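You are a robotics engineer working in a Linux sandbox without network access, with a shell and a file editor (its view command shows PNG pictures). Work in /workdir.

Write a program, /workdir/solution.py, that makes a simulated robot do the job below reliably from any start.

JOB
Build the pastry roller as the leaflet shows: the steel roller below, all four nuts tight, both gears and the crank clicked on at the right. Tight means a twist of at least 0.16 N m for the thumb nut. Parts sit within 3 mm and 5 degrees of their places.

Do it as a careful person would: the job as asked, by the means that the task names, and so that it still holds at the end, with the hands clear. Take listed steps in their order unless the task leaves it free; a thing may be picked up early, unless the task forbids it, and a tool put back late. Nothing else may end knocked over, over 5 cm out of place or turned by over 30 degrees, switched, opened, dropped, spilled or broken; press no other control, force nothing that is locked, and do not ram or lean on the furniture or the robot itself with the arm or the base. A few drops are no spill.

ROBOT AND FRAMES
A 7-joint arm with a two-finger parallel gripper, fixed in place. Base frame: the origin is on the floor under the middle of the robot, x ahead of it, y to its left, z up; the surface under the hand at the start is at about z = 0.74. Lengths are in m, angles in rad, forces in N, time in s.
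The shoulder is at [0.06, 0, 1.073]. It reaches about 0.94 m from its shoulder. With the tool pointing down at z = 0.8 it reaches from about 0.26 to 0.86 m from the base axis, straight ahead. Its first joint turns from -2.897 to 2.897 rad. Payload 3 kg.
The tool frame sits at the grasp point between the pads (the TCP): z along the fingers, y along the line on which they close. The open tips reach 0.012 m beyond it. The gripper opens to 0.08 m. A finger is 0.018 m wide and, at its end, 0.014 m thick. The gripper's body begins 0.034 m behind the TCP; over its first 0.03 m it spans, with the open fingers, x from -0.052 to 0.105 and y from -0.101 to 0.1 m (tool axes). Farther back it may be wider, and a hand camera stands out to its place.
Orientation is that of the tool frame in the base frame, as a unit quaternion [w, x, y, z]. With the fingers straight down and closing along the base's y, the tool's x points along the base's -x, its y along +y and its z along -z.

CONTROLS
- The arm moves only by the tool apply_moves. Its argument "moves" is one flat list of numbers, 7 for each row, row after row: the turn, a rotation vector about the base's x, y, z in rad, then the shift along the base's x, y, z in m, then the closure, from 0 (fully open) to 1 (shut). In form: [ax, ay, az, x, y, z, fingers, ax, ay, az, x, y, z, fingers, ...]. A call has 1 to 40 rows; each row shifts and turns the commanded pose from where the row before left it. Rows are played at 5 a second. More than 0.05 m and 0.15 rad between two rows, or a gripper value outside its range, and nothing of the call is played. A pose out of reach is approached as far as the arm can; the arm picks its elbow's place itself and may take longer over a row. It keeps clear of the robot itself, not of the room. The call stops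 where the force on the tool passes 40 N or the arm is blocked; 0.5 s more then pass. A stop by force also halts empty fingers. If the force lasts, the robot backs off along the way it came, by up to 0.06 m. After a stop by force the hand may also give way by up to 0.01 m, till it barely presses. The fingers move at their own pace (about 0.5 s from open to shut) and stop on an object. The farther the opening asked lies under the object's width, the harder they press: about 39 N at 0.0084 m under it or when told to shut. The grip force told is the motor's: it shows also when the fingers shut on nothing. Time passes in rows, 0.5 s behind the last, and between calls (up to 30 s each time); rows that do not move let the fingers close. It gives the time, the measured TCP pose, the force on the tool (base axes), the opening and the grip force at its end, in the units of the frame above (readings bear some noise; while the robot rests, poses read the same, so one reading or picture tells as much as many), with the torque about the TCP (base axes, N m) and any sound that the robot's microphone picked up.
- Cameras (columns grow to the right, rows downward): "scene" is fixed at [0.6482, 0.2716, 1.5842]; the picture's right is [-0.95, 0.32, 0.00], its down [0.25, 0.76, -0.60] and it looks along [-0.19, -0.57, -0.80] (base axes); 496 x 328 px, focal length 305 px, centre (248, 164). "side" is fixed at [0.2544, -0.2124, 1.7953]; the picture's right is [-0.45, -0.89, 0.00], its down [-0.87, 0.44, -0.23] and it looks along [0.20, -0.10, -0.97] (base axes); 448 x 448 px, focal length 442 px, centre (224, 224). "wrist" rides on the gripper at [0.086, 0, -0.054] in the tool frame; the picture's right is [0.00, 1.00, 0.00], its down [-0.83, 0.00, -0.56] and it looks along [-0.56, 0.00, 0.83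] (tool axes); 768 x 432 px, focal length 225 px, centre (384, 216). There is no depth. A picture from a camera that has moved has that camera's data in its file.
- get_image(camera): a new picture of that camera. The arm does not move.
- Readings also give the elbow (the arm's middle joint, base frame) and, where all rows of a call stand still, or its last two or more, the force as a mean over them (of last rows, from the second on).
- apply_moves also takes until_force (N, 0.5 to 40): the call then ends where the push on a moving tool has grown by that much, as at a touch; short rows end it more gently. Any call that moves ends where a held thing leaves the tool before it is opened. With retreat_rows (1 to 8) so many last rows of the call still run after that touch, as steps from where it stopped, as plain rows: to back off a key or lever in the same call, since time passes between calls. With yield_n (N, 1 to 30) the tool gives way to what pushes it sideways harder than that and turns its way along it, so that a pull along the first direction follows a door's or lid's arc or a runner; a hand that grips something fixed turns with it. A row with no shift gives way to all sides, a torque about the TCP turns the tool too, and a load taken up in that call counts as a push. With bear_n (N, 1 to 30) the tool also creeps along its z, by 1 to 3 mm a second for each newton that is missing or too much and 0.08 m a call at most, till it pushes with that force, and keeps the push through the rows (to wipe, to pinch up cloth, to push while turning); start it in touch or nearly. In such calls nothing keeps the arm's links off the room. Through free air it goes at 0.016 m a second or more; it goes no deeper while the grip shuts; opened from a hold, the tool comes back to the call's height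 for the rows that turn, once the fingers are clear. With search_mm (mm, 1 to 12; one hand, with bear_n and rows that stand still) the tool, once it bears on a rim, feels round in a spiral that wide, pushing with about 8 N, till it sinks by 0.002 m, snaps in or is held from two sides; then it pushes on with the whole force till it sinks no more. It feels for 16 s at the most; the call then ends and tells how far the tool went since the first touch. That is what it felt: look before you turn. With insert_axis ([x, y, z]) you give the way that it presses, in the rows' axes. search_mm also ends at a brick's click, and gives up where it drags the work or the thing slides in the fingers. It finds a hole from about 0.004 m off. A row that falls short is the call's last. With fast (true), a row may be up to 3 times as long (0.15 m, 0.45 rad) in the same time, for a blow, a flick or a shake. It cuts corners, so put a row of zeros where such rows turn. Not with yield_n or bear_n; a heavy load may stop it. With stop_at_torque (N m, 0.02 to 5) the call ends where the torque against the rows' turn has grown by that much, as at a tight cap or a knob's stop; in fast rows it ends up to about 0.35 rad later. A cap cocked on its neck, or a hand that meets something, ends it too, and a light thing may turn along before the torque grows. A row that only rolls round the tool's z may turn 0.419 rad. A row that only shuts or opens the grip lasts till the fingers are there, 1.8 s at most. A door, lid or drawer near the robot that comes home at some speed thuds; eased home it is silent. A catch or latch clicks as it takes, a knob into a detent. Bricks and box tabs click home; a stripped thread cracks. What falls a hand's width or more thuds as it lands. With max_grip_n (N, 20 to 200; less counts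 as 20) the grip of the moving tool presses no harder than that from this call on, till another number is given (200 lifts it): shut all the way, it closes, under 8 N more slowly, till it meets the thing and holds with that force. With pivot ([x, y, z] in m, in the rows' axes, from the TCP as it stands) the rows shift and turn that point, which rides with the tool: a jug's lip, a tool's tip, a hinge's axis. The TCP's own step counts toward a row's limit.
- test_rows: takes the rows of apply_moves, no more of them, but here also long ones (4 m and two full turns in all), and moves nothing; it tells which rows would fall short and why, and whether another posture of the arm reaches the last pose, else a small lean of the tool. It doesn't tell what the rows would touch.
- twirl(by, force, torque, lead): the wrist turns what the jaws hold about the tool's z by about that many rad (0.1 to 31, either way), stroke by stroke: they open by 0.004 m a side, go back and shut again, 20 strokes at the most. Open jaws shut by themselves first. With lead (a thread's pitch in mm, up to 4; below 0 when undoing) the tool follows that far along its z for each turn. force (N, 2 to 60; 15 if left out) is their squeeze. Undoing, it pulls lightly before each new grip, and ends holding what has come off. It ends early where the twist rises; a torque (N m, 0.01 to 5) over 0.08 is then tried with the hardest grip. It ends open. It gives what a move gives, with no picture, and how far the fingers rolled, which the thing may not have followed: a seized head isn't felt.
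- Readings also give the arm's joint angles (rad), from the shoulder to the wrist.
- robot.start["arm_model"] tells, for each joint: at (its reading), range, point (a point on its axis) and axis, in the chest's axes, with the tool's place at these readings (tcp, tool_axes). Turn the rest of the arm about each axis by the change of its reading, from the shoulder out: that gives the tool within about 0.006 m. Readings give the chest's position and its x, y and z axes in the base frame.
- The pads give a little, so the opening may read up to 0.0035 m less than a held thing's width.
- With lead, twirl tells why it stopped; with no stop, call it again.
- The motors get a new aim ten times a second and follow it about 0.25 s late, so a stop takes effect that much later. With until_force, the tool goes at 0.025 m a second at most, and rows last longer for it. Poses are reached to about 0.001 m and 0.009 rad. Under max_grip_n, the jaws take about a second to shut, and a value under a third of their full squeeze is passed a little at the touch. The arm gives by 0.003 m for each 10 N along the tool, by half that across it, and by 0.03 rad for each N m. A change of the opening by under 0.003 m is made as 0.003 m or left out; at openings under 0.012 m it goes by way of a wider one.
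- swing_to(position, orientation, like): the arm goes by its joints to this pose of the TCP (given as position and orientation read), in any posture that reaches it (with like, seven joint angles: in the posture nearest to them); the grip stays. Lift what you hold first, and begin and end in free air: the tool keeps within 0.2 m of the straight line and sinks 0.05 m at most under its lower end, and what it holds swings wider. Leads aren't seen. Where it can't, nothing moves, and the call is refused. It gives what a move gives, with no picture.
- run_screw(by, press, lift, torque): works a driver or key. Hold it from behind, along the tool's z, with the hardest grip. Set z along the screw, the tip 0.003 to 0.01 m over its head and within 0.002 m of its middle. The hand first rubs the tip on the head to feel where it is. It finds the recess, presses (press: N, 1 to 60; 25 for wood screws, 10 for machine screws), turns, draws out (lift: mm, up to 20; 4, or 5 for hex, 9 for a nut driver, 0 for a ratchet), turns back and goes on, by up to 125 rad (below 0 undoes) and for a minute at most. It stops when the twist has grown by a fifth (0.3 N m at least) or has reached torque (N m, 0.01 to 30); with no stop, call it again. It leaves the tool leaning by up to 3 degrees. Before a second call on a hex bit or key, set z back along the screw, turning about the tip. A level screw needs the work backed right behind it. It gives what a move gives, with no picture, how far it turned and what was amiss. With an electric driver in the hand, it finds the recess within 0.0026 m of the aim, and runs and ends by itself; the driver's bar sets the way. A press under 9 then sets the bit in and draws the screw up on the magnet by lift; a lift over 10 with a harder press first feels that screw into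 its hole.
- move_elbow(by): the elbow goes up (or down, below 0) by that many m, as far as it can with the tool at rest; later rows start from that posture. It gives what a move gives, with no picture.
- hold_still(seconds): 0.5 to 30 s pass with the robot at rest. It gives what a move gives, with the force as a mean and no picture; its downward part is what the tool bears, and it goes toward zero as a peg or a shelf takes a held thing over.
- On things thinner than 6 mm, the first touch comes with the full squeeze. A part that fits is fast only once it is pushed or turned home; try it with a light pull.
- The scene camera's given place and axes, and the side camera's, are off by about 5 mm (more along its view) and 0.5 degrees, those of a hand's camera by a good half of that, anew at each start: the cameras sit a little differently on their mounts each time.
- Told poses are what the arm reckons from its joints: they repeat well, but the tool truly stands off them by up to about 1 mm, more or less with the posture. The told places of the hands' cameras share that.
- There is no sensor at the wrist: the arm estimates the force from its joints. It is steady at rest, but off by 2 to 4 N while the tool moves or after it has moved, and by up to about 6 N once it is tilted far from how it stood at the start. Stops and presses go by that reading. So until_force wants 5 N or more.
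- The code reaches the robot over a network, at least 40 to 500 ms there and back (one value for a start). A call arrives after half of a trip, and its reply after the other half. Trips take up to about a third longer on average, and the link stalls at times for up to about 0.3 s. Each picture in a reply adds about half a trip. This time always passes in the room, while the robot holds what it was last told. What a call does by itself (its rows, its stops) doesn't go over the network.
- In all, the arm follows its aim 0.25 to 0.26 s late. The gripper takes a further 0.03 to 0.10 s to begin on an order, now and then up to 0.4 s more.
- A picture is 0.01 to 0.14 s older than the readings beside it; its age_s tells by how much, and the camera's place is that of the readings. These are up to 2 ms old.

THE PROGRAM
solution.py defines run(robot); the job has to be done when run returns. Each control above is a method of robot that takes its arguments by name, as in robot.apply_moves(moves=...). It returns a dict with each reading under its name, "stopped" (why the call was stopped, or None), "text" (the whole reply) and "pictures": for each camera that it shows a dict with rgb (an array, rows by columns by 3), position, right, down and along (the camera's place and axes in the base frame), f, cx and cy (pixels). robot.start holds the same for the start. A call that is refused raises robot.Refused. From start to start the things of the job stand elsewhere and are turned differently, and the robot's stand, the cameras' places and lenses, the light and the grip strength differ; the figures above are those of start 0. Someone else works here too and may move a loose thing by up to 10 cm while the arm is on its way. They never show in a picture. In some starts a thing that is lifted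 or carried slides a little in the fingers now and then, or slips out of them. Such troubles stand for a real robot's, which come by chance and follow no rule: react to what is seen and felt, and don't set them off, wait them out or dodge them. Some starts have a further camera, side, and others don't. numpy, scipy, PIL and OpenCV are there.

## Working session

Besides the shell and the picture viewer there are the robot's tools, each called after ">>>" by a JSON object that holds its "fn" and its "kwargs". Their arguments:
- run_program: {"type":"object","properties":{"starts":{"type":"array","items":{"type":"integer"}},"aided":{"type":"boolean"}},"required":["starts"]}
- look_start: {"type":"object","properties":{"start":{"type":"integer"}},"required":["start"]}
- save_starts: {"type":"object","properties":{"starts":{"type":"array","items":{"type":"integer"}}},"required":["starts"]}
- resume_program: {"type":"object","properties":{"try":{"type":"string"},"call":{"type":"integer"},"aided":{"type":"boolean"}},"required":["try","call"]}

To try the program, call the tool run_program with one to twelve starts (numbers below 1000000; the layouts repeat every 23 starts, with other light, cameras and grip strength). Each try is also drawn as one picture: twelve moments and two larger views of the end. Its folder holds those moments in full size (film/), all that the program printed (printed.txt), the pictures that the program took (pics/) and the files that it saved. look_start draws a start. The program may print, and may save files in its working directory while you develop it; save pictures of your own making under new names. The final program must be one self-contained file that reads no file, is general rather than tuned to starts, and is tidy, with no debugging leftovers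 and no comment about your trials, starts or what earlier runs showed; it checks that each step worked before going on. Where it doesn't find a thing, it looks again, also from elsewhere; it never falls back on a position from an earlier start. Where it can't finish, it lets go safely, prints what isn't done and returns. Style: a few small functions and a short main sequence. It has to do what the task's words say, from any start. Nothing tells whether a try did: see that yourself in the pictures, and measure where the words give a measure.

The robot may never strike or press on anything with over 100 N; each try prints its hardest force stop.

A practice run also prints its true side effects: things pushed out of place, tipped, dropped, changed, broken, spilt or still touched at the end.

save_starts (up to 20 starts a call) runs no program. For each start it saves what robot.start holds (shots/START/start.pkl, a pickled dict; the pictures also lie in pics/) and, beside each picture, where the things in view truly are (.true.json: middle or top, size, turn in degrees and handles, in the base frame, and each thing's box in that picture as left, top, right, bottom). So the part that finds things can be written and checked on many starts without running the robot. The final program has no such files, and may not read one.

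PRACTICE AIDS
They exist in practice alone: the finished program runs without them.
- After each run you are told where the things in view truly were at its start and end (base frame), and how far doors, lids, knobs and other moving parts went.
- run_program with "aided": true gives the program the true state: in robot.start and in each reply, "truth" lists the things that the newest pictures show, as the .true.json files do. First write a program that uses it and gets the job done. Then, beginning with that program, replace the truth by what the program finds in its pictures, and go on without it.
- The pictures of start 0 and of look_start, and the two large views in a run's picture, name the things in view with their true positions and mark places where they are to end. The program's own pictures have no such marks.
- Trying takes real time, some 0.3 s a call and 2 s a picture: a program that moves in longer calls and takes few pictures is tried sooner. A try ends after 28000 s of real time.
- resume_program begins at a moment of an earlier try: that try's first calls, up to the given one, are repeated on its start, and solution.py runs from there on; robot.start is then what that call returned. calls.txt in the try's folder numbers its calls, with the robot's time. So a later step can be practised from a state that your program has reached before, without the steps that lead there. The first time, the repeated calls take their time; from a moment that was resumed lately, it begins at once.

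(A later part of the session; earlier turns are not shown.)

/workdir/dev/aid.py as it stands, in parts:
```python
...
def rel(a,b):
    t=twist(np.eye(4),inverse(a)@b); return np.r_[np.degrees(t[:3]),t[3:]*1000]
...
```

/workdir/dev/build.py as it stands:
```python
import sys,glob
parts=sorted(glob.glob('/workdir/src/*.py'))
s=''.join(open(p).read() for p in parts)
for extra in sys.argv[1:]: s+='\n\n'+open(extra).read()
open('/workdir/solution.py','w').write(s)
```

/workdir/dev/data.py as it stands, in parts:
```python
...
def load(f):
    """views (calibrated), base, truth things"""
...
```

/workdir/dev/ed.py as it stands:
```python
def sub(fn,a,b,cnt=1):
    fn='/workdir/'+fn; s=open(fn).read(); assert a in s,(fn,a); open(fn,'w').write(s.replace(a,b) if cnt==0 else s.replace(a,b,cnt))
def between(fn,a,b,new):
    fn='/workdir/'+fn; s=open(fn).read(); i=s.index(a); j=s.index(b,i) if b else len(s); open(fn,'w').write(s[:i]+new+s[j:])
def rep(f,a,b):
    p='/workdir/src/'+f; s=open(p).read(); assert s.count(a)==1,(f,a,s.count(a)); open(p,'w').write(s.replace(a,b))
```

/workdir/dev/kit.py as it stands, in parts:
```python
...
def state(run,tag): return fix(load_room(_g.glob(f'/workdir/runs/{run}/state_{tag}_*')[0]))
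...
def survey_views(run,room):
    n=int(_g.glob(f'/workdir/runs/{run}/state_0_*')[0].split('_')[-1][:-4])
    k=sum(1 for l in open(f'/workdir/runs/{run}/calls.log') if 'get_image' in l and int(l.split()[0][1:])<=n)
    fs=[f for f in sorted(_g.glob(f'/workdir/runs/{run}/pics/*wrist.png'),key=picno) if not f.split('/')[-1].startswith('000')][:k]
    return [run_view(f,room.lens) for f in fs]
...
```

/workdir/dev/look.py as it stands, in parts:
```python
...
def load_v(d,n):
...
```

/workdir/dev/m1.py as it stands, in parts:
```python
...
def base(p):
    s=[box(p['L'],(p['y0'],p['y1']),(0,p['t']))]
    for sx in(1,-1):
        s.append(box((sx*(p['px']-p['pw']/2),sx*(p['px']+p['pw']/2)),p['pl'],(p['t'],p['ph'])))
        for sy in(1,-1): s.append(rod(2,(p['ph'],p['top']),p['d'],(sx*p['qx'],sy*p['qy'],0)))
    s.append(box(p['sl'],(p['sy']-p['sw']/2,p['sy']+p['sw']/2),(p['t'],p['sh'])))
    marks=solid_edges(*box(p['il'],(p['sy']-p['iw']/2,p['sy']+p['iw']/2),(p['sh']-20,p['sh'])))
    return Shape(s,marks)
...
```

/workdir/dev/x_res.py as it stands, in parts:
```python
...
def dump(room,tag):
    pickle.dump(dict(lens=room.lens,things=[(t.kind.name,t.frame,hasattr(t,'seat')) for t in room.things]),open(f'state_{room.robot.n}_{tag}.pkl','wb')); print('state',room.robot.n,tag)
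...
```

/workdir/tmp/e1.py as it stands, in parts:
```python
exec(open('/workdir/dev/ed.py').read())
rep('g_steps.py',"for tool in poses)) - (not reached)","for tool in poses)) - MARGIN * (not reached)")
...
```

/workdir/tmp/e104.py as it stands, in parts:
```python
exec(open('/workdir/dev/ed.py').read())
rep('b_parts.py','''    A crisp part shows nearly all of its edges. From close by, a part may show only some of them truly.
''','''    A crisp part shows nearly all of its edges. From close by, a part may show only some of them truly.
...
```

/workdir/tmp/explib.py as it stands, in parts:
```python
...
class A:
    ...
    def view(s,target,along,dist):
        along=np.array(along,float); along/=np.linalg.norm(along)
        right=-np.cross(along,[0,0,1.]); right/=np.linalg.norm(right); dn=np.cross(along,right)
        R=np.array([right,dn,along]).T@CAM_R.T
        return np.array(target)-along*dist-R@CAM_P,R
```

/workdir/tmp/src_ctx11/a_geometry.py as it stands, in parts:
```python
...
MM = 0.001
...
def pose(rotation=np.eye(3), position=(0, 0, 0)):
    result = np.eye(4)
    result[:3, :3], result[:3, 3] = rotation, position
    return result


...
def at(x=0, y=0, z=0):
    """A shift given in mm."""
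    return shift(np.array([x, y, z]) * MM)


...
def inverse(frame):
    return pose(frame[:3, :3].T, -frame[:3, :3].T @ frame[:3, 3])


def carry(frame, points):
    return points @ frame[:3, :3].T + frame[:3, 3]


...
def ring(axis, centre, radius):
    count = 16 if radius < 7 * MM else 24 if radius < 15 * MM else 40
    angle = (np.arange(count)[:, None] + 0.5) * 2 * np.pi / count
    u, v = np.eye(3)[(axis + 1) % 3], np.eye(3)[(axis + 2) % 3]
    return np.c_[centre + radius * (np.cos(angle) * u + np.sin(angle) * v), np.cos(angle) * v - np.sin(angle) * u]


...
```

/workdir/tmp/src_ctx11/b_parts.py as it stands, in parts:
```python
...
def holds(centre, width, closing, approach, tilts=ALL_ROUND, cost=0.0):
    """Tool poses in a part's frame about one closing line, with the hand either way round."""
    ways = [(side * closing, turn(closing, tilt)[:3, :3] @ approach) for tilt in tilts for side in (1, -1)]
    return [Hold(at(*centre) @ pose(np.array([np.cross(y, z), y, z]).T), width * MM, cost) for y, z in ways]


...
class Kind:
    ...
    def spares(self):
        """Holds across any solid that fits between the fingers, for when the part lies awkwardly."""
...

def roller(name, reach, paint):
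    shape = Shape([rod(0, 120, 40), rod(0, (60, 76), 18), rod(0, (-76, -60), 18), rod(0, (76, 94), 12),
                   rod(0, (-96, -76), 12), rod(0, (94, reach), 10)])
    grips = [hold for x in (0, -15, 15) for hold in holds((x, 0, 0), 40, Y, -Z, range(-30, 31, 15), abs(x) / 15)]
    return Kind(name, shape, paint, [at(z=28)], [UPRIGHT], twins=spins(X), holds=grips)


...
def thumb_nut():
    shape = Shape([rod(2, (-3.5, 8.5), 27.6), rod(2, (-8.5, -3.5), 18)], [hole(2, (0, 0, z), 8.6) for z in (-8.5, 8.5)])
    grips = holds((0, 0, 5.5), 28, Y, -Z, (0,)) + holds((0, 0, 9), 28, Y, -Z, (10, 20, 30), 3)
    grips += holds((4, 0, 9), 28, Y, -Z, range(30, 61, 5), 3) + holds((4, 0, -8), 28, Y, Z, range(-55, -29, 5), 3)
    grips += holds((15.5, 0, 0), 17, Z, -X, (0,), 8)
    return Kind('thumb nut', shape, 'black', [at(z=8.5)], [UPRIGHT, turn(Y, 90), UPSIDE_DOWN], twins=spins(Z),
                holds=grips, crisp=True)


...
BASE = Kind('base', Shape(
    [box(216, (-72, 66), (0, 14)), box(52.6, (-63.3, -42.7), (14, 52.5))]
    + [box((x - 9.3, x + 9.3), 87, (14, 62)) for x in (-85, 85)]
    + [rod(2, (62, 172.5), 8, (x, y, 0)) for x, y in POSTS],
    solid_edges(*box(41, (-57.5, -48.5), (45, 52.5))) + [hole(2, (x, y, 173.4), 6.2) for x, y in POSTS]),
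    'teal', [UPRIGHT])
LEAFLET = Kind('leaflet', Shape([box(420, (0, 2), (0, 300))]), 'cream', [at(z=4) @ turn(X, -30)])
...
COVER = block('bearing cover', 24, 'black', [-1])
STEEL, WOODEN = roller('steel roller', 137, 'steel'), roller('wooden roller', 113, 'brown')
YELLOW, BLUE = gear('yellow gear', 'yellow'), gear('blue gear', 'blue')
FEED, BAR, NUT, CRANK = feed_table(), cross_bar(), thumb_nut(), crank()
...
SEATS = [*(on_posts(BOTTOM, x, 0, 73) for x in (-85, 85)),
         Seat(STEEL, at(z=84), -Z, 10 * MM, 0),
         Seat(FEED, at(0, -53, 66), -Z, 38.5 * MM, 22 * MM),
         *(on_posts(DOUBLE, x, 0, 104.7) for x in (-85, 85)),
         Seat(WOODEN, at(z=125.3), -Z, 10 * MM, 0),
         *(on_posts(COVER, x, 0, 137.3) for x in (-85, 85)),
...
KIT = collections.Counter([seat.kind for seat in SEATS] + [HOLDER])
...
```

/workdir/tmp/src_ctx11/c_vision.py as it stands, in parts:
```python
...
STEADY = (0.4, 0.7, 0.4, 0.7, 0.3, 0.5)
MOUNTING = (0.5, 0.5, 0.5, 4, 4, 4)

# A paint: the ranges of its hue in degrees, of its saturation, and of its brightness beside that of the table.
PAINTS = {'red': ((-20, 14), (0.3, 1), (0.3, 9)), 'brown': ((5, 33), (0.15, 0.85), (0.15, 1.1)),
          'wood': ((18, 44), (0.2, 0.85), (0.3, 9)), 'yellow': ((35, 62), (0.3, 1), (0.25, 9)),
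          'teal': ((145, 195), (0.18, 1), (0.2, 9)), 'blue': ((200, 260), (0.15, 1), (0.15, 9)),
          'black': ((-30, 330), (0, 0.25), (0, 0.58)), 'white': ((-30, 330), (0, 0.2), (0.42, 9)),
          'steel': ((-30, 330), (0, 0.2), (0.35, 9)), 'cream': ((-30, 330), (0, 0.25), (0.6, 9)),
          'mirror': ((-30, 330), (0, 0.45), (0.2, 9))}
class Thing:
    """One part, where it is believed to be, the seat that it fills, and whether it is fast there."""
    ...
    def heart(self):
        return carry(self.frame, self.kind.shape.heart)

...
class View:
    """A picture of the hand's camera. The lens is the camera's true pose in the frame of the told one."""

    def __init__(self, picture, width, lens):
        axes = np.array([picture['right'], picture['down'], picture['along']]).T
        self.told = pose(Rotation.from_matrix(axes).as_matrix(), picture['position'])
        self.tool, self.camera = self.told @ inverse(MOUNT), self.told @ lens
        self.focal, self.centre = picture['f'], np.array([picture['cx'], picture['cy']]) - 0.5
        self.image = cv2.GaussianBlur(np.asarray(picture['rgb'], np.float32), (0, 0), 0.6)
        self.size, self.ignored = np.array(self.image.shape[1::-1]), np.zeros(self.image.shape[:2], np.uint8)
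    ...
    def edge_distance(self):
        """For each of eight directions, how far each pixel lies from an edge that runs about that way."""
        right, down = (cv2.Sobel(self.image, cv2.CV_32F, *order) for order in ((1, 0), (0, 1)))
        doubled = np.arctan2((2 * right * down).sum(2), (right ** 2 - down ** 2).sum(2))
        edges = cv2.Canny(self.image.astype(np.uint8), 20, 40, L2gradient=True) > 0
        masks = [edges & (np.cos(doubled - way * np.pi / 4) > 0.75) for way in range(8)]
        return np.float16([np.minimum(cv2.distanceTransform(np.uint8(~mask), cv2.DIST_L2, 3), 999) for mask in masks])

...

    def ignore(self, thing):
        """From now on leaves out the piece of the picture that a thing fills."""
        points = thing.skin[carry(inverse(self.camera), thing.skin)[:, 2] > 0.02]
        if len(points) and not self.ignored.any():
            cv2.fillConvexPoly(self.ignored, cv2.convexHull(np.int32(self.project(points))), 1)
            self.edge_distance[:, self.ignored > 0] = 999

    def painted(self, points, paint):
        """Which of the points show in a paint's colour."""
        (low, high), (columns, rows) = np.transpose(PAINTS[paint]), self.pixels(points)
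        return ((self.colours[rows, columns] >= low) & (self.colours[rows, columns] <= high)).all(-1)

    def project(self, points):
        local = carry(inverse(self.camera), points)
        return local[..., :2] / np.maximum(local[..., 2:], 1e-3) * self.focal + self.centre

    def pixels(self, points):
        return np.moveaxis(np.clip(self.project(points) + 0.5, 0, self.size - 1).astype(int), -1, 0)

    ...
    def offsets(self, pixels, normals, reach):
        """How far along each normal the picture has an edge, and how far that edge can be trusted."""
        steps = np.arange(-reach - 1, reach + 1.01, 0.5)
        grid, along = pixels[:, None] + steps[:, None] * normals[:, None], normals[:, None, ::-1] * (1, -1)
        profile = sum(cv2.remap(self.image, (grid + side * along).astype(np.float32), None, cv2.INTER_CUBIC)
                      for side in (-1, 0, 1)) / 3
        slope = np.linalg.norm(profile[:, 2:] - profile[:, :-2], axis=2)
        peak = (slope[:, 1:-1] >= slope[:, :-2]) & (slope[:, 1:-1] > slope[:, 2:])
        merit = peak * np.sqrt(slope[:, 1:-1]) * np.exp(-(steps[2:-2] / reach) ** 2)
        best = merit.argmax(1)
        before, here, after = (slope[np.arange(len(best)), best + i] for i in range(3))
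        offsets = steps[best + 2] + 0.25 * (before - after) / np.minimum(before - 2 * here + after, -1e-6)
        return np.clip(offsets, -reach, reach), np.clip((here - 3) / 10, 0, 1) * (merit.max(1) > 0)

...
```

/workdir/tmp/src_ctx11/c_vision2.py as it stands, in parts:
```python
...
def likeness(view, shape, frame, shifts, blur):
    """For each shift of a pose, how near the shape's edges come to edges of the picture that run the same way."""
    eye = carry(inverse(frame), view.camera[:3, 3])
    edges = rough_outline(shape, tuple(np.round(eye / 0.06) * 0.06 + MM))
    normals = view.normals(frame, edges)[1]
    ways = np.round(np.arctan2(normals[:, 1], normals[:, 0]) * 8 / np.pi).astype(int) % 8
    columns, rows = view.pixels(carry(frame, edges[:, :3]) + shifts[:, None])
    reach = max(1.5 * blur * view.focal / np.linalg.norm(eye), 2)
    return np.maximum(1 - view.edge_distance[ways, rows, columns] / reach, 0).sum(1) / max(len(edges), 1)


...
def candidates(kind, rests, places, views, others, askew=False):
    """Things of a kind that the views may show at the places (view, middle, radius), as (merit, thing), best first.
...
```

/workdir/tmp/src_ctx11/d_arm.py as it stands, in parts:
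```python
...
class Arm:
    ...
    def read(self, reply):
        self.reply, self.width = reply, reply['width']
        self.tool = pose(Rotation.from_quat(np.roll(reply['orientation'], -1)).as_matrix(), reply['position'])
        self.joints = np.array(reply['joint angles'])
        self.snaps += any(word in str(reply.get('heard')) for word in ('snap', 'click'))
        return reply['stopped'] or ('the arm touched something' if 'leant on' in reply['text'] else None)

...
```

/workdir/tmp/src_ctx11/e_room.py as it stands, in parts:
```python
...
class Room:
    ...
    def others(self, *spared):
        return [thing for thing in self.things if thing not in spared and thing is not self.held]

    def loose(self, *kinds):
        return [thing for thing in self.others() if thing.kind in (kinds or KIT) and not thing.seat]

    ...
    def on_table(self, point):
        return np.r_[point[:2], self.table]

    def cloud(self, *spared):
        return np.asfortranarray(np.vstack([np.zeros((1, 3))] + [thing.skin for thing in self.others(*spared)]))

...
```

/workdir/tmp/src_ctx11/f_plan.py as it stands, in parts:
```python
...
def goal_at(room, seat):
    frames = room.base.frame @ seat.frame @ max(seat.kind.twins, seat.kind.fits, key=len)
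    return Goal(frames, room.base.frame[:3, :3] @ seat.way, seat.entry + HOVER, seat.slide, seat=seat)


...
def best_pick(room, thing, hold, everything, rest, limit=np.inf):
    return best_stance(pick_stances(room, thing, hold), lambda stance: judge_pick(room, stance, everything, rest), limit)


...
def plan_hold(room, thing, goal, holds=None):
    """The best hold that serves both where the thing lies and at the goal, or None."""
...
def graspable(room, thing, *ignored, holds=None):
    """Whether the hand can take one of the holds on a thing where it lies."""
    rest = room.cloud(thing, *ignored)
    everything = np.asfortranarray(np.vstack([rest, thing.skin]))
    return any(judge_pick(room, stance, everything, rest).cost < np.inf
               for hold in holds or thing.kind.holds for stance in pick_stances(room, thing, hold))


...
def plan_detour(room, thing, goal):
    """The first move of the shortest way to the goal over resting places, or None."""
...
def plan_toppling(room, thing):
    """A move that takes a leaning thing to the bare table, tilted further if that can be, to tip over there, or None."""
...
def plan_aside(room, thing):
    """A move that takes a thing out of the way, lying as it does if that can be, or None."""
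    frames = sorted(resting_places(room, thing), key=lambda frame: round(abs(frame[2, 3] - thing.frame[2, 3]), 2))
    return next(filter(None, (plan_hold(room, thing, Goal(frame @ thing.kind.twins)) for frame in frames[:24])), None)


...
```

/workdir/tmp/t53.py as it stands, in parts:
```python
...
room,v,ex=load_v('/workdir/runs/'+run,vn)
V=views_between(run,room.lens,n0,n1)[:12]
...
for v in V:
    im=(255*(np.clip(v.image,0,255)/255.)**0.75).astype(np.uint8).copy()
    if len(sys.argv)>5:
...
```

View /workdir/tmp/a.png

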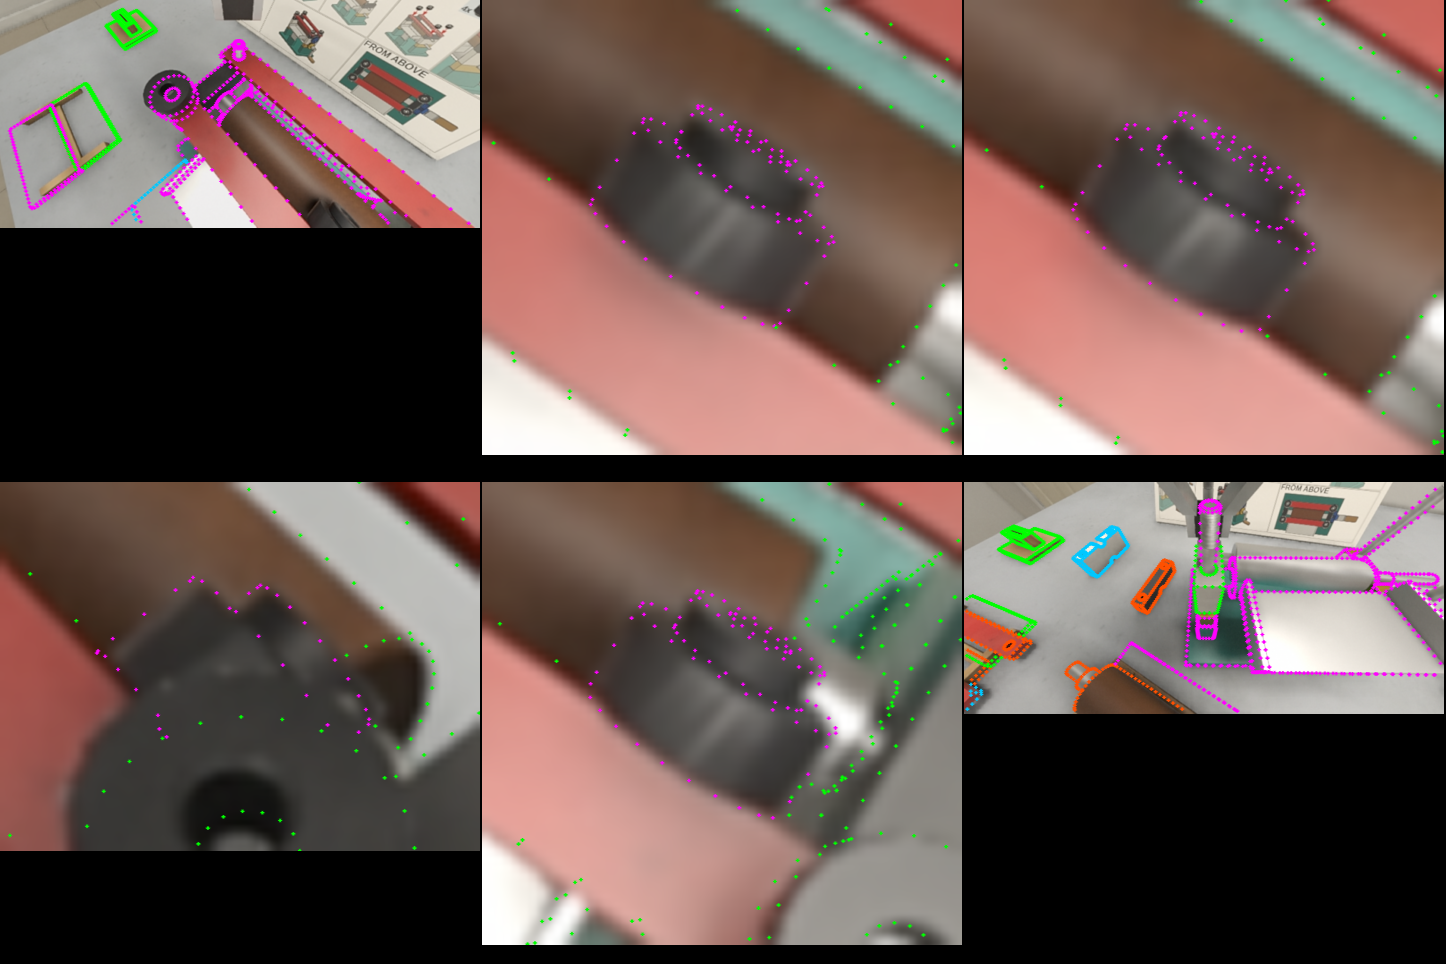

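```bash
cd /workdir && grep -nE '(SEAT [2-7] |plan|shov|TROUB|doub.ed|spot)' runs/047_start183/log.txt | sed -n 4,26p | cut -c1-120; grep -E 'plan.*False' runs/033_start22/log.txt runs/0{38,39,41,45}_start*/log.txt | grep wooden | cut -c1-90; grep -n 'colours\|\.image\|edge_distance' src/*.py dev/*.py | cut -c1-110
```

```text
18:#128 plan bottom bearing True 3.7 [ 127. -127.  0.  0.  33.  6.] 
30:#149 SEAT 2 steel roller cpu 6 wall 64 rss 355 
31:#149 plan steel roller True 1.5 [180.  0.  0.  0.  0.  0.] 
36:#160 TROUBLE the steel roller slipped out [16]
38:#187 spot steel roller 0.79 [20. 37. 77.] [-0. -0. -1.] err 1 [17]
39:#187 plan steel roller True 1.5 [180.  0.  0.  0.  0.  0.] 
51:#209 SEAT 3 feed table cpu 18 wall 135 rss 355 
52:#209 plan feed table True 1.1 [180.  0.  0.  0.  0. 39.] 
64:#232 SEAT 4 double bearing cpu 20 wall 156 rss 355 
65:#232 plan double bearing True 1.6 [ 0.  0. -90.  0.  0. -16.] 
66:#237 TROUBLE the arm was stopped: stopped in row 11: the arm was blocked (arm near the robot's body); the commanded p
68:#250 plan double bearing True 3.3 [ 0.  0. -90.  0. 33. -16.] 
80:#271 SEAT 5 double bearing cpu 26 wall 198 rss 355 
81:#271 plan double bearing True 3.9 [ 0.  0. -90.  0. 33. -16.] 
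86:#281 TROUBLE the double bearing slipped out [38]
88:#307 spot double bearing 0.75 [20. 66. 76.] [ 0. -0. 1.] err 2 [39]
89:#320 spot double bearing 0.71 [20. 66. 76.] [0. 0. 1.] err 1 [40]
90:#320 plan double bearing True 5.0 [ 119. -119.  16.  0.  33.  16.] 
102:#341 SEAT 6 wooden roller cpu 43 wall 287 rss 355 
103:#353 spot wooden roller 0.83 [20. 44. 77.] [ 0. -0. 1.] err 1 [47]
104:#360 shoved [1. 0.2 0.5] [-4.3, 0.7, -3.0] None 
105:#377 spot wooden roller 0.84 [29. 38. 77.] [-0. -0. -1.] err 2 [48]
106:#377 plan wooden roller True 1.5 [178.  0. -23.  0.  0.  0.] 
runs/038_start72/log.txt:#140 plan wooden roller False 1.6 [ 0. 180.  0.  0.  0.  0.] 
runs/038_start75/log.txt:#119 plan wooden roller False 3.2 [180.  0.  0.  0.  0.  0.] 
runs/038_start79/log.txt:#142 plan wooden roller False 0.9 [180.  0.  0.  0.  0.  0.] 
runs/038_start85/log.txt:#149 plan wooden roller False 2.4 [180.  0.  0.  0.  0.  0.] 
runs/038_start88/log.txt:#186 plan wooden roller False 3.6 [178.  0. 23.  0.  0.  0.] 
runs/038_start89/log.txt:#190 plan wooden roller False 3.4 [178.  0. 23.  0.  0.  0.] 
runs/039_start102/log.txt:#153 plan wooden roller False 0.9 [180.  0.  0.  0.  0.  0.] 
runs/039_start103/log.txt:#355 plan wooden roller False 2.3 [180.  0.  0.  0.  0.  0.] 
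runs/039_start104/log.txt:#366 plan wooden roller False 1.6 [180.  0.  0.  0.  0.  0.] 
runs/039_start105/log.txt:#257 plan wooden roller False 1.7 [180.  0.  0.  0.  0.  0.] 
runs/039_start94/log.txt:#253 plan wooden roller False 3.0 [180.  0.  0.  0.  0.  0.] 
runs/041_start138/log.txt:#168 plan wooden roller False 2.1 [180.  0.  0.  0.  0.  0.] 
runs/041_start141/log.txt:#127 plan wooden roller False 1.6 [ 0. 180.  0.  0.  0.  0.] 
runs/041_start144/log.txt:#237 plan wooden roller False 3.2 [180.  0.  0.  0.  0.  0.] 
runs/041_start145/log.txt:#77 plan wooden roller False 2.7 [178.  0. 23. -15.  0.  0.] 
runs/041_start146/log.txt:#143 plan wooden roller False 1.7 [180.  0.  0.  0.  0.  0.] 
runs/041_start148/log.txt:#138 plan wooden roller False 0.9 [180.  0.  0.  0.  0.  0.] 
runs/041_start149/log.txt:#163 plan wooden roller False 2.2 [180.  0.  0.  0.  0.  0.] 
runs/045_start150/log.txt:#126 plan wooden roller False 1.6 [180.  0.  0.  0.  0.  0.] 
runs/045_start151/log.txt:#320 plan wooden roller False 1.8 [180.  0.  0.  0.  0.  0.] 
runs/045_start152/log.txt:#197 plan wooden roller False 2.4 [180.  0.  0.  0.  0.  0.] 
runs/045_start154/log.txt:#228 plan wooden roller False 2.3 [180.  0.  0.  0.  0.  0.] 
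runs/045_start155/log.txt:#160 plan wooden roller False 2.2 [180.  0.  0.  0.  0.  0.] 
runs/045_start157/log.txt:#173 plan wooden roller False 3.6 [178.  0. 23.  0.  0.  0.] 
src/c_vision.py:57:        self.image = cv2.GaussianBlur(np.asarray(picture['rgb'], np.float32), (0, 0), 0.6)
src/c_vision.py:58:        self.size, self.ignored = np.array(self.image.shape[1::-1]), np.zeros(self.image.sh
src/c_vision.py:62:    def edge_distance(self):
src/c_vision.py:64:        right, down = (cv2.Sobel(self.image, cv2.CV_32F, *order) for order in ((1, 0), (0, 
src/c_vision.py:66:        edges = cv2.Canny(self.image.astype(np.uint8), 20, 40, L2gradient=True) > 0
src/c_vision.py:71:    def colours(self):
src/c_vision.py:73:        samples = self.image[::4, ::4].reshape(-1, 3)
src/c_vision.py:76:        colours = cv2.cvtColor(np.float32((self.image + 1) / grey), cv2.COLOR_RGB2HSV)
src/c_vision.py:77:        colours[..., 0] = (colours[..., 0] + 30) % 360 - 30
src/c_vision.py:78:        return np.float16(colours)
src/c_vision.py:85:            self.edge_distance[:, self.ignored > 0] = 999
src/c_vision.py:90:        return ((self.colours[rows, columns] >= low) & (self.colours[rows, columns] <= high
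src/c_vision.py:125:        profile = sum(cv2.remap(self.image, (grid + side * along).astype(np.float32), None
src/c_vision2.py:37:    return np.maximum(1 - view.edge_distance[ways, rows, columns] / reach, 0).sum(1) / max
dev/aid.py:17:    im=cv2.resize(np.clip(view.image,0,255)[lo[1]:hi[1],lo[0]:hi[0]],None,fx=k,fy=k,interpolatio
```

```bash
cd /workdir && python3 dev/build.py >/dev/null; grep -E 'plan wooden|shoved' runs/033_start22/log.txt; cat > tmp/t123.py <<'E'
exec(open('/workdir/dev/kit.py').read())
for run in ('047_start183','033_start22'):
  for i in (2,3,4,5,6):
    room=state(run,i); w=room.loose(WOODEN)[0]
    g=graspable(room,w); ghost=Thing(SEATS[i].kind,room.base.frame@SEATS[i].frame); room.things.append(ghost); g2=graspable(room,w); room.things.remove(ghost)
    a=plan_aside(room,w); p=plan_hold(room,w,goal_at(room,SEATS[6]))
    print(run,i,g,g2,a and round(a.cost,1),p and round(p.cost,1),w.heart.round(3),len(room.misses),flush=True)
E
OMP_NUM_THREADS=1 timeout 550 python3 tmp/t123.py
```

```text
047_start183 2 False False None None [0.2  0.44 0.77] 0
047_start183 3 False False None None [0.2  0.44 0.77] 0
047_start183 4 False False None None [0.2  0.44 0.77] 0
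047_start183 5 False False None None [0.2  0.44 0.77] 0
047_start183 6 False False None None [0.2  0.44 0.77] 0
033_start22 2 False False None None [0.2  0.44 0.77] 0Traceback (most recent call last):
  File "/workdir/tmp/t123.py", line 4, in <module>
    room=state(run,i); w=room.loose(WOODEN)[0]
  File "<string>", line 5, in state
IndexError: list index out of range
```

```bash
cd /workdir && cat > tmp/t123.py <<'E'
exec(open('/workdir/dev/kit.py').read())
run='047_start183'
for i in (0,2,3,4):
    room=state(run,i); w=room.loose(WOODEN)[0]
    print(i,carry(inverse(room.base.frame),w.heart).round(3),rel(room.base.frame,w.frame).round(0))
    everything,rest=room.cloud(),room.cloud(w)
    for x in (0,15,25,30,35,40,45,-15,-25,-30,-35,-40,-45):
      for up in (0,4,8):
        H=holds((x,0,up),40,Y,-Z,range(-30,31,15))
        b=min((best_pick(room,w,h,everything,rest) for h in H),key=score)
        if b.cost<np.inf: print('   ',x,up,round(b.cost,1),b.tool[:3,2].round(2)); break
    print('  spares',graspable(room,w,holds=WOODEN.spares),flush=True)
E
OMP_NUM_THREADS=1 timeout 550 python3 tmp/t123.py; python3 - <<'E'
import cv2,glob,numpy as np
fs=sorted(glob.glob('/workdir/runs/047_start183/film/*.png')); print([f.split('/')[-1] for f in fs])
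cv2.imwrite('/workdir/tmp/a.png',np.hstack([cv2.imread(fs[0]),cv2.imread(fs[4])]))
E
```

```text
0 [-0.02 -0.12  0.03] [ 180.   -6.   -0.  -20. -117.   28.]
    0 8 1.7 [-0.  0. -1.]
    15 8 1.6 [-0.  0. -1.]
    25 8 1.6 [-0.  0. -1.]
    30 8 1.6 [-0.  0. -1.]
    35 8 1.5 [-0.  0. -1.]
    40 0 1.8 [-0.  0. -1.]
    45 0 1.7 [-0.  0. -1.]
    -15 8 1.7 [-0.  0. -1.]
    -25 0 1.6 [-0.  0. -1.]
    -30 0 1.6 [-0.  0. -1.]
    -35 0 1.8 [-0.26  0.02 -0.97]
    -40 0 1.9 [-0.26  0.02 -0.97]
    -45 0 1.9 [-0.26  0.02 -0.97]
  spares True
2 [-0.02 -0.12  0.03] [ 180.   -6.   -0.  -19. -117.   28.]
    0 8 1.7 [-0.  0. -1.]
    15 8 1.6 [-0.  0. -1.]
    25 0 1.9 [-0.  0. -1.]
    30 0 1.8 [-0.  0. -1.]
    35 0 1.7 [-0.  0. -1.]
    40 0 1.7 [-0.  0. -1.]
    45 0 1.6 [-0.  0. -1.]
    -15 8 1.7 [-0.  0. -1.]
    -25 0 1.7 [-0.  0. -1.]
    -30 0 1.5 [-0.  0. -1.]
    -35 0 1.9 [-0.26  0.02 -0.97]
    -40 0 1.9 [-0.26  0.02 -0.97]
    -45 0 1.8 [-0.26  0.02 -0.97]
  spares True
3 [-0.02 -0.12  0.03] [ 180.   -6.    0.  -19. -116.   28.]
    0 4 3.2 [ 0.02  0.26 -0.97]
    15 4 3.1 [ 0.02  0.26 -0.97]
    25 4 3.1 [ 0.02  0.26 -0.97]
    30 4 3.1 [ 0.02  0.26 -0.97]
    35 4 3.1 [ 0.02  0.26 -0.97]
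    40 4 3.1 [ 0.02  0.26 -0.97]
    45 4 3.1 [ 0.02  0.26 -0.97]
    -15 4 3.2 [ 0.02  0.26 -0.97]
    -25 4 3.2 [ 0.02  0.26 -0.97]
    -30 4 3.2 [ 0.02  0.26 -0.97]
    -35 4 3.3 [-0.24  0.27 -0.93]
    -40 4 3.3 [-0.24  0.27 -0.93]
    -45 4 3.3 [-0.24  0.27 -0.93]
  spares True
4 [-0.02 -0.12  0.03] [ 180.   -6.    0.  -20. -116.   29.]
  spares False
['00_0s.png', '01_73s.png', '02_225s.png', '03_439s.png', '04_893s.png', '05_1223s.png', '06_1522s.png', '07_2078s.png', '08_2868s.png', '09_3527s.png', '10_4116s.png', '11_4578s.png']
```

View /workdir/tmp/a.png

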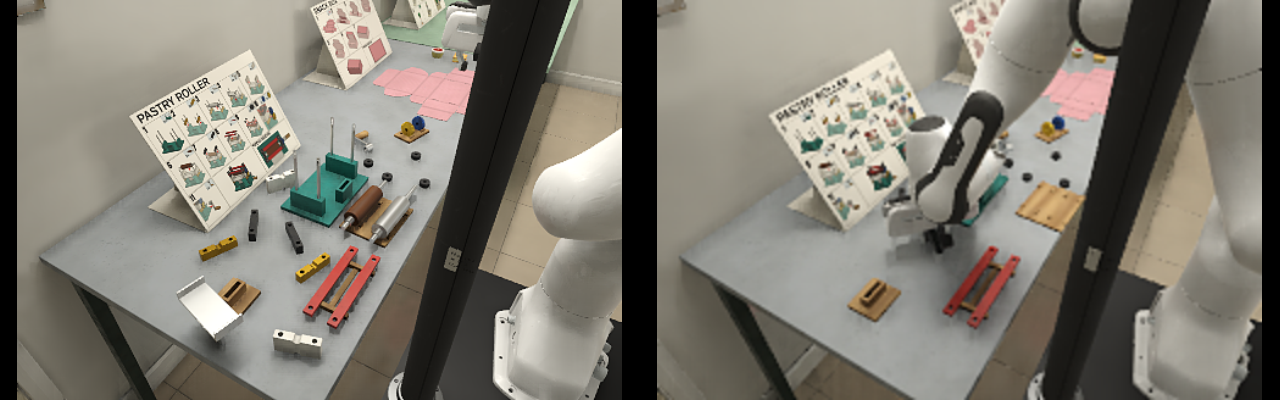

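```bash
cd /workdir && cat > tmp/t124.py <<'E'
exec(open('/workdir/dev/kit.py').read())
import resource
for run in ('046_start163','046_start176','046_start170'):
    room=state(run,0); V=survey_views(run,room); t0=time.process_time(); out=[]
    known=list(room.loose()); room.things=[t for t in room.things if t.kind in (BASE,LEAFLET)]
    places=[(v,room.on_table(v.camera[:3,3]+v.camera[:3,2]*(room.table-v.camera[2,3])/v.camera[2,2]),0.26) for v in V[:20] if v.camera[2,2]<-0.6]
    for kind in KIT:
        c=candidates(kind,kind.rests,places,[p[0] for p in places],room.others())
        good=[[m for m,t in c if np.linalg.norm(t.heart-k.heart)<0.004][:1] for k in known if k.kind is kind]
        bad=[m for m,t in c if all(np.linalg.norm(t.heart-k.heart)>0.012 for k in known if k.kind is kind)][:1]
        out.append(kind.name[:4]+' '+','.join('%.2f'%g[0] if g else '-' for g in good)+'/'+('%.2f'%bad[0] if bad else '-'))
    print(run,len(V),' '.join(out),'%.0fs'%(time.process_time()-t0),resource.getrusage(0).ru_maxrss>>10,flush=True); del V,places
E
export OMP_NUM_THREADS=1; timeout 280 python3 tmp/t124.py
cat > tmp/e2.py <<'E'
exec(open('/workdir/dev/ed.py').read())
rep('c_vision.py',"MOUNTING = (0.5, 0.5, 0.5, 4, 4, 4)\n","MOUNTING = (0.5, 0.5, 0.5, 4, 4, 4)\nSHADE = 128\n")
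rep('c_vision.py','''    """A picture of the hand's camera. The lens is the camera's true pose in the frame of the told one."""''','''    """A picture, kept in fine steps of shade. The lens is the camera's true pose in the frame of the told one."""''')
rep('c_vision.py',"cv2.GaussianBlur(np.asarray(picture['rgb'], np.float32), (0, 0), 0.6)","np.uint16(cv2.GaussianBlur(np.asarray(picture['rgb'], np.float32), (0, 0), 0.6) * SHADE)")
rep('c_vision.py',"how far each pixel lies from an edge that runs about that way.","how many quarter pixels each pixel lies from an edge that runs about that way.")
rep('c_vision.py',"cv2.Canny(self.image.astype(np.uint8), 20","cv2.Canny(np.uint8(self.image // SHADE), 20")
rep('c_vision.py',"np.float16([np.minimum(cv2.distanceTransform(np.uint8(~mask), cv2.DIST_L2, 3), 999) for mask in masks])","np.array([cv2.convertScaleAbs(cv2.distanceTransform(np.uint8(~mask), cv2.DIST_L2, 3), alpha=4) for mask in masks])")
between('src/c_vision.py',"    def colours(self):","    def ignore(",'''    def grey(self):
        """The colour of the table."""
        samples = self.image[::4, ::4].reshape(-1, 3) / SHADE
        greys = samples[(samples.min(1) > 0.85 * samples.max(1)) & (samples.min(1) > 90)]
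        return np.percentile(greys, 60, axis=0) if len(greys) else 160

''')
rep('c_vision.py',"self.ignored > 0] = 999","self.ignored > 0] = 255")
between('src/c_vision.py',"    def painted(","    def project(",'''    def painted(self, points, paint):
        """Which of the points show in a paint's colour, with the grey of the table taken as white."""
        (low, high), (columns, rows) = np.transpose(PAINTS[paint]), self.pixels(points)
        red, green, blue = rgb = np.moveaxis((self.image[rows, columns] / SHADE + 1) / self.grey, -1, 0).copy()
        hue = (np.degrees(np.arctan2(np.sqrt(3) * (green - blue), 2 * red - green - blue)) + 30) % 360 - 30
        colours = np.stack([hue, 1 - rgb.min(0) / rgb.max(0), rgb.max(0)], -1)
        return ((colours >= low) & (colours <= high)).all(-1)

''')
rep('c_vision.py',"""None, cv2.INTER_CUBIC)
                      for side in (-1, 0, 1)) / 3""","""None, cv2.INTER_CUBIC) / SHADE
                      for side in (-1, 0, 1)) / 3""")
rep('c_vision2.py',"reach = max(1.5 * blur * view.focal / np.linalg.norm(eye), 2)","reach = 4 * max(1.5 * blur * view.focal / np.linalg.norm(eye), 2.0)")
sub('dev/aid.py',"np.clip(view.image,0,255)","np.float32(view.image/SHADE)")
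sub('tmp/t53.py',"np.clip(v.image,0,255)","(v.image/SHADE)")
E
python3 tmp/e2.py && python3 dev/build.py >/dev/null && timeout 280 python3 tmp/t124.py
```

```text
046_start163 25 bott 0.82,0.78/0.22 stee 0.72/0.31 feed -/0.32 doub 0.79,0.73/0.21 wood 0.76/0.46 bear 0.77,-/0.32 cros 0.76,0.72/0.42 thum 0.74,0.75,0.67,0.76/0.23 yell 0.54/0.35 blue 0.64/0.42 cran 0.73/0.32 hold 0.91/0.48 46s 357
046_start176 15 bott 0.80,0.81/0.32 stee 0.83/0.36 feed 0.86/0.32 doub 0.78,0.77/0.17 wood 0.86/0.35 bear 0.75,0.73/0.34 cros 0.82,0.70/0.10 thum 0.76,0.71,0.65,0.72/0.24 yell 0.79/0.48 blue 0.77/0.34 cran 0.79/0.32 hold 0.87/0.45 38s 357
046_start170 17 bott 0.73,0.73/-0.03 stee 0.76/0.34 feed 0.66/0.27 doub 0.71,0.66/0.34 wood 0.79/0.52 bear 0.76,0.70/0.01 cros 0.66,0.63/0.37 thum 0.78,0.75,0.75,0.71/0.22 yell 0.67/0.37 blue 0.77/0.25 cran 0.65/0.37 hold 0.88/0.40 40s 357
046_start163 25 bott 0.82,0.78/0.32 stee 0.71/0.30 feed -/0.30 doub 0.79,0.73/0.22 wood 0.76/0.48 bear 0.77,-/0.32 cros 0.76,0.72/0.42 thum 0.74,0.75,0.67,0.76/0.27 yell 0.52/0.37 blue 0.64/0.42 cran 0.72/0.32 hold 0.90/0.47 46s 230
046_start176 15 bott 0.80,0.81/-0.11 stee 0.84/0.36 feed 0.86/0.32 doub 0.78,0.77/0.17 wood 0.86/0.32 bear 0.75,0.73/0.34 cros 0.82,0.70/0.10 thum 0.76,0.71,0.65,0.72/0.23 yell 0.78/0.48 blue 0.77/0.35 cran 0.79/0.33 hold 0.87/0.47 36s 230
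046_start170 17 bott 0.73,0.73/-0.07 stee 0.77/0.31 feed 0.66/0.29 doub 0.71,0.67/0.34 wood 0.79/0.49 bear 0.76,0.70/0.01 cros 0.66,0.63/0.37 thum 0.78,0.75,0.73,0.70/0.23 yell 0.67/0.36 blue 0.78/0.25 cran 0.66/0.37 hold 0.88/0.40 42s 230
```

```bash
cd /workdir && cat > tmp/t125.py <<'E'
exec(open('/workdir/dev/kit.py').read())
rng=np.random.default_rng(1)
pts=np.vstack([ring(2,np.array([0,0,z])*MM,r*MM)[:,:3] for z,r in ((8.5,13.8),(5.5,13.8),(2.5,13.8),(-0.5,13.8),(-3.5,13.8),(-6,9),(-8.5,9),(8.5,9),(8.5,5),(-8.5,5),(-3.5,11))])/MM
def height(R,y):
    p=pts@R.T; yy=p[:,1]+y
    floor=np.where(np.abs(np.abs(yy)-30)<10,157.5,np.where(np.abs(yy)<20,125.3+np.sqrt(np.maximum(400-yy**2,0)),0))
    h=(floor-p[:,2]).max()
    for e in (-20,20):
        pass
    return h
out=[]
for k in range(24):
    R=Rotation.random(random_state=k).as_matrix(); y=rng.uniform(-18,18); h=height(R,y)+ (R@[0,0,1.2])[2]
    for i in range(2500):
        R2=Rotation.from_rotvec(rng.normal(0,0.02,3)).as_matrix()@R; y2=y+rng.normal(0,0.25); h2=height(R2,y2)+(R2@[0,0,1.2])[2]
        if h2<h: R,y,h=R2,y2,h2
    out.append(pose(R,np.array([0,y,height(R,y)])*MM)); print(R[:,2].round(2),round(y,1),round(height(R,y),1))
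pickle.dump(out,open('/workdir/tmp/lodged.pkl','wb'))
room,v,ex=load_v('/workdir/runs/047_start183',101); f=inverse(room.base.frame)@ex[0].frame; print('seen',f[:3,2].round(2),(f[:3,3]/MM).round(1))
E
OMP_NUM_THREADS=1 timeout 280 python3 tmp/t125.py
```

```text
[-0.01 -0.94 -0.35] -11.0 157.1
[-0.01  0.94 -0.33] 11.0 157.1
[0.   0.36 0.93] -8.5 156.2
[-0.    0.19  0.98] 5.4 153.3
[ 0.   -0.17  0.98] -5.6 153.3
[ 0.   -0.18  0.98] -5.5 153.3
[-1.    0.02  0.  ] -6.8 158.3
[ 0.   -0.62 -0.79] -10.4 159.8
[-0.   -0.2   0.98] -5.5 153.3
[0.   0.17 0.98] 5.5 153.3
[-0.76 -0.64  0.12] 7.7 158.1
[0.   0.19 0.98] 5.5 153.3
[0.01 0.96 0.26] -11.4 157.1
[-0.    0.2  -0.98] -5.9 153.2
[ 0.    0.2  -0.98] -5.8 153.2
[-0.03 -0.95  0.3 ] 11.3 157.0
[ 0.    0.2  -0.98] -5.9 153.2
[-0.   -0.95 -0.32] -11.2 157.1
[-0.   -0.62 -0.79] -10.4 159.8
[0.02 0.95 0.31] -11.3 157.0
[-0.    0.18  0.98] 5.5 153.3
[-0.   -0.36  0.93] 8.5 156.2
[ 0.02 -0.95  0.31] 11.3 157.0
[-0.   -0.18  0.98] -5.5 153.3
seen [-0.01 -0.94 -0.35] [ 31.4 -10.4 155.3]
```

```bash
cd /workdir && cat > tmp/t126.py <<'E'
exec(open('/workdir/dev/kit.py').read())
P=pickle.load(open('/workdir/tmp/lodged.pkl','rb')); P=[P[i] for i in (0,1,2,4,6,7,10,12,13,15)]
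for run in sys.argv[1:]:
  for x in (31,-52):
    res=[]
    for f in P:
        room=state(run,14); nut=room.loose(NUT)[0]
        for t in room.loose(NUT)[1:]: room.things.remove(t)
        nut.frame=room.base.frame@at(x,0,-1)@f; t0=time.time()
        goal=goal_at(room,SEATS[14]); plan=plan_hold(room,nut,goal) or plan_detour(room,nut,goal) or plan_toppling(room,nut)
        res.append('%.0f'%plan.cost if plan else 'NONE')
    print(run,x,res,flush=True)
E
export OMP_NUM_THREADS=1; (timeout 500 python3 tmp/t126.py 046_start158 > tmp/o1.txt 2>&1 &); timeout 500 python3 tmp/t126.py 047_start183; sleep 5; cat tmp/o1.txt
```

```text
(no output)
```

```bash
cd /workdir && cat > tmp/t127.py <<'E'
exec(open('/workdir/dev/kit.py').read())
P=pickle.load(open('/workdir/tmp/lodged.pkl','rb')); P=[P[i] for i in (0,1,2,4,6,7,10,12,13,15)]
import cProfile,pstats
room=state('047_start183',14); nut=room.loose(NUT)[0]
nut.frame=room.base.frame@at(31,0,-1)@P[0]
print(len(NUT.holds),len(NUT.spares),len(room.cloud()))
t0=time.time(); print(graspable(room,nut),time.time()-t0,flush=True)
pr=cProfile.Profile(); pr.enable()
t0=time.time(); print(graspable(room,nut,holds=NUT.spares),time.time()-t0,flush=True)
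pr.disable(); pstats.Stats(pr).sort_stats('cumtime').print_stats(8)
for z in (-5,-3,-1,6,8,10):
  for x in (7,9):
    H=holds((x,0,z),28,Y,-X,range(-45,46,15),8)
    ev,re=room.cloud(),room.cloud(nut); b=min((best_pick(room,nut,h,ev,re) for h in H),key=score); print(z,x,round(b.cost,1),flush=True)
E
export OMP_NUM_THREADS=1; timeout 400 python3 tmp/t127.py 2>&1 | grep -v '^$' | cut -c1-140
```

```text
36 288 24337
True 0.08152103424072266
False 1.5963613986968994
         282750 function calls in 1.596 seconds
   Ordered by: cumulative time
   List reduced from 119 to 8 due to restriction <8>
   ncalls  tottime  percall  cumtime  percall filename:lineno(function)
        1    0.000    0.000    1.596    1.596 /workdir/src/f_plan.py:124(graspable)
        1    0.001    0.001    1.595    1.595 {built-in method builtins.any}
     2345    0.004    0.000    1.595    0.001 /workdir/src/f_plan.py:128(<genexpr>)
     2344    0.024    0.000    1.547    0.001 /workdir/src/f_plan.py:67(judge_pick)
     2344    0.002    0.000    1.438    0.001 /workdir/src/f_plan.py:52(strain)
     2344    0.068    0.000    1.435    0.001 /workdir/src/e_room.py:73(clearance)
     2344    1.057    0.000    1.348    0.001 /workdir/src/a_geometry.py:143(gap)
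-5 7 1.4
-5 9 2.2
-3 7 inf
-3 9 inf
-1 7 inf
-1 9 inf
6 7 inf
6 9 inf
8 7 inf
8 9 inf
10 7 inf
10 9 inf
```

```bash
cd /workdir && cat > tmp/t127.py <<'E'
exec(open('/workdir/dev/kit.py').read())
P=pickle.load(open('/workdir/tmp/lodged.pkl','rb')); P=[P[i] for i in (0,1,2,4,6,7,10,12,13,15)]
room=state('047_start183',14); nut=room.loose(NUT)[0]
real=load_v('/workdir/runs/047_start183',119)[2][0].frame
for name,f in [('real',real)]+[(i,room.base.frame@at(31,0,-1)@p) for i,p in enumerate(P)]:
    nut.frame=f; ev,re=room.cloud(),room.cloud(nut); ok=[]
    for h in NUT.holds[::2]+NUT.spares[::2]:
        b=best_pick(room,nut,h,ev,re)
        if b.cost<np.inf: ok.append('%s/%.0f'%((h.frame[:3,3]/MM).round().astype(int).tolist(),np.degrees(np.arccos(-h.frame[2,2]))))
    new=[(x,z) for z in (-7,-5,-3,6,8,10) for x in (6,) if graspable(room,nut,holds=holds((x,0,z),28,Y,-X,range(-45,46,15),8))]
    print(name,(inverse(room.base.frame)@f)[:3,2].round(1),len(ok),' '.join(ok[:4]).replace(', ',','),'| new',new,flush=True)
nut.frame=room.base.frame@at(31,0,-1)@P[0]
for way in (functools.partial(plan_detour,goal=goal_at(room,SEATS[14])),plan_toppling):
    t0=time.time(); p=way(room,nut); print(p and p.cost,time.time()-t0,flush=True)
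E
export OMP_NUM_THREADS=1; timeout 400 python3 tmp/t127.py 2>&1 | grep -v '^$' | cut -c1-200
```

```text
real [-0.  -0.9 -0.4] 0  | new [(6, -7)]
0 [-0.  -0.9 -0.4] 2 [4,0,-8]/125 [4,0,-8]/130 | new [(6, -7), (6, -5)]
1 [-0.   0.9 -0.3] 0  | new [(6, -7), (6, -5)]
2 [0.  0.4 0.9] 16 [0,0,9]/10 [0,0,9]/20 [0,-1,5]/15 [0,1,5]/30 | new []
3 [ 0.  -0.2  1. ] 21 [0,0,9]/10 [0,0,9]/20 [4,0,9]/30 [4,0,9]/35 | new [(6, 10)]
4 [-1.  0.  0.] 1 [16,0,0]/90 | new []
5 [ 0.  -0.6 -0.8] 6 [4,0,-8]/125 [4,0,-8]/130 [4,0,-8]/135 [4,0,-8]/140 | new []
6 [-0.8 -0.6  0.1] 0  | new []
7 [0.  1.  0.3] 9 [4,0,9]/35 [4,0,9]/45 [4,0,9]/50 [4,0,9]/55 | new [(6, 6), (6, 8), (6, 10)]
8 [-0.   0.2 -1. ] 0  | new []
9 [-0.  -1.   0.3] 4 [4,0,9]/45 [4,0,9]/50 [4,0,9]/55 [4,0,9]/60 | new [(6, 6), (6, 8), (6, 10)]
5.385846863132697 3.051861524581909
5.3802856291996894 2.471351146697998
```

```bash
cd /workdir && cat > tmp/e3.py <<'E'
exec(open('/workdir/dev/ed.py').read())
rep('b_parts.py',"    grips += holds((15.5, 0, 0), 17, Z, -X, (0,), 8)\n","""    grips += holds((15.5, 0, 0), 17, Z, -X, (0,), 8) + holds((0, 0, -9), 28, Y, Z, (-15, 0, 15), 8)
    grips += [hold for z in (-6, 9) for hold in holds((6, 0, z), 28, Y, -X, range(-45, 46, 15), 8)]
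""")
rep('b_parts.py',"def roller(name, reach, paint):","def roller(name, reach, paint, offsets):")
rep('b_parts.py',"for x in (0, -15, 15) for hold in holds((x, 0, 0), 40","for x in offsets for hold in holds((x, 0, 0), 40")
rep('b_parts.py',"STEEL, WOODEN = roller('steel roller', 137, 'steel'), roller('wooden roller', 113, 'brown')\n","STEEL = roller('steel roller', 137, 'steel', (0, -15, 15))\nWOODEN = roller('wooden roller', 113, 'brown', (0, -15, 15, -30, 30))\n")
E
python3 tmp/e3.py; python3 dev/build.py >/dev/null; cat > tmp/t126.py <<'E'
exec(open('/workdir/dev/kit.py').read())
P=pickle.load(open('/workdir/tmp/lodged.pkl','rb')); P=[P[i] for i in (0,1,2,4,6,7,10,12,13,15)]
room=state(sys.argv[1],14); nut=room.loose(NUT)[0]
for x in (31,-52):
    for f in P:
        nut.frame=room.base.frame@at(x,0,-1)@f; t0=time.time()
        goal=goal_at(room,SEATS[14]); plan=plan_hold(room,nut,goal) or plan_detour(room,nut,goal); t1=time.time(); top=not plan; plan=plan or plan_toppling(room,nut)
        print(('%s%.0f'%('T'*top,plan.cost) if plan else 'NONE')+'(%.0f+%.0fs)'%(t1-t0,time.time()-t1),end=' ',flush=True)
    print()
E
export OMP_NUM_THREADS=1; (timeout 400 python3 tmp/t126.py 046_start158 > tmp/o1.txt 2>&1 &); timeout 400 python3 tmp/t126.py 047_start183; sleep 5; echo; cat tmp/o1.txt
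```

```text
5(6+0s) 8(17+0s) 4(1+0s) 4(1+0s) 9(72+0s) 5(4+0s) NONE(4+141s) 6(2+0s) 10(84+0s) 6(3+0s) 
5(6+0s) 6(14+0s) 4(1+0s) 4(1+0s) 9(64+0s) 6(3+0s) NONE(4+126s) 6(2+0s) 10(75+0s) 6(3+0s) 
```

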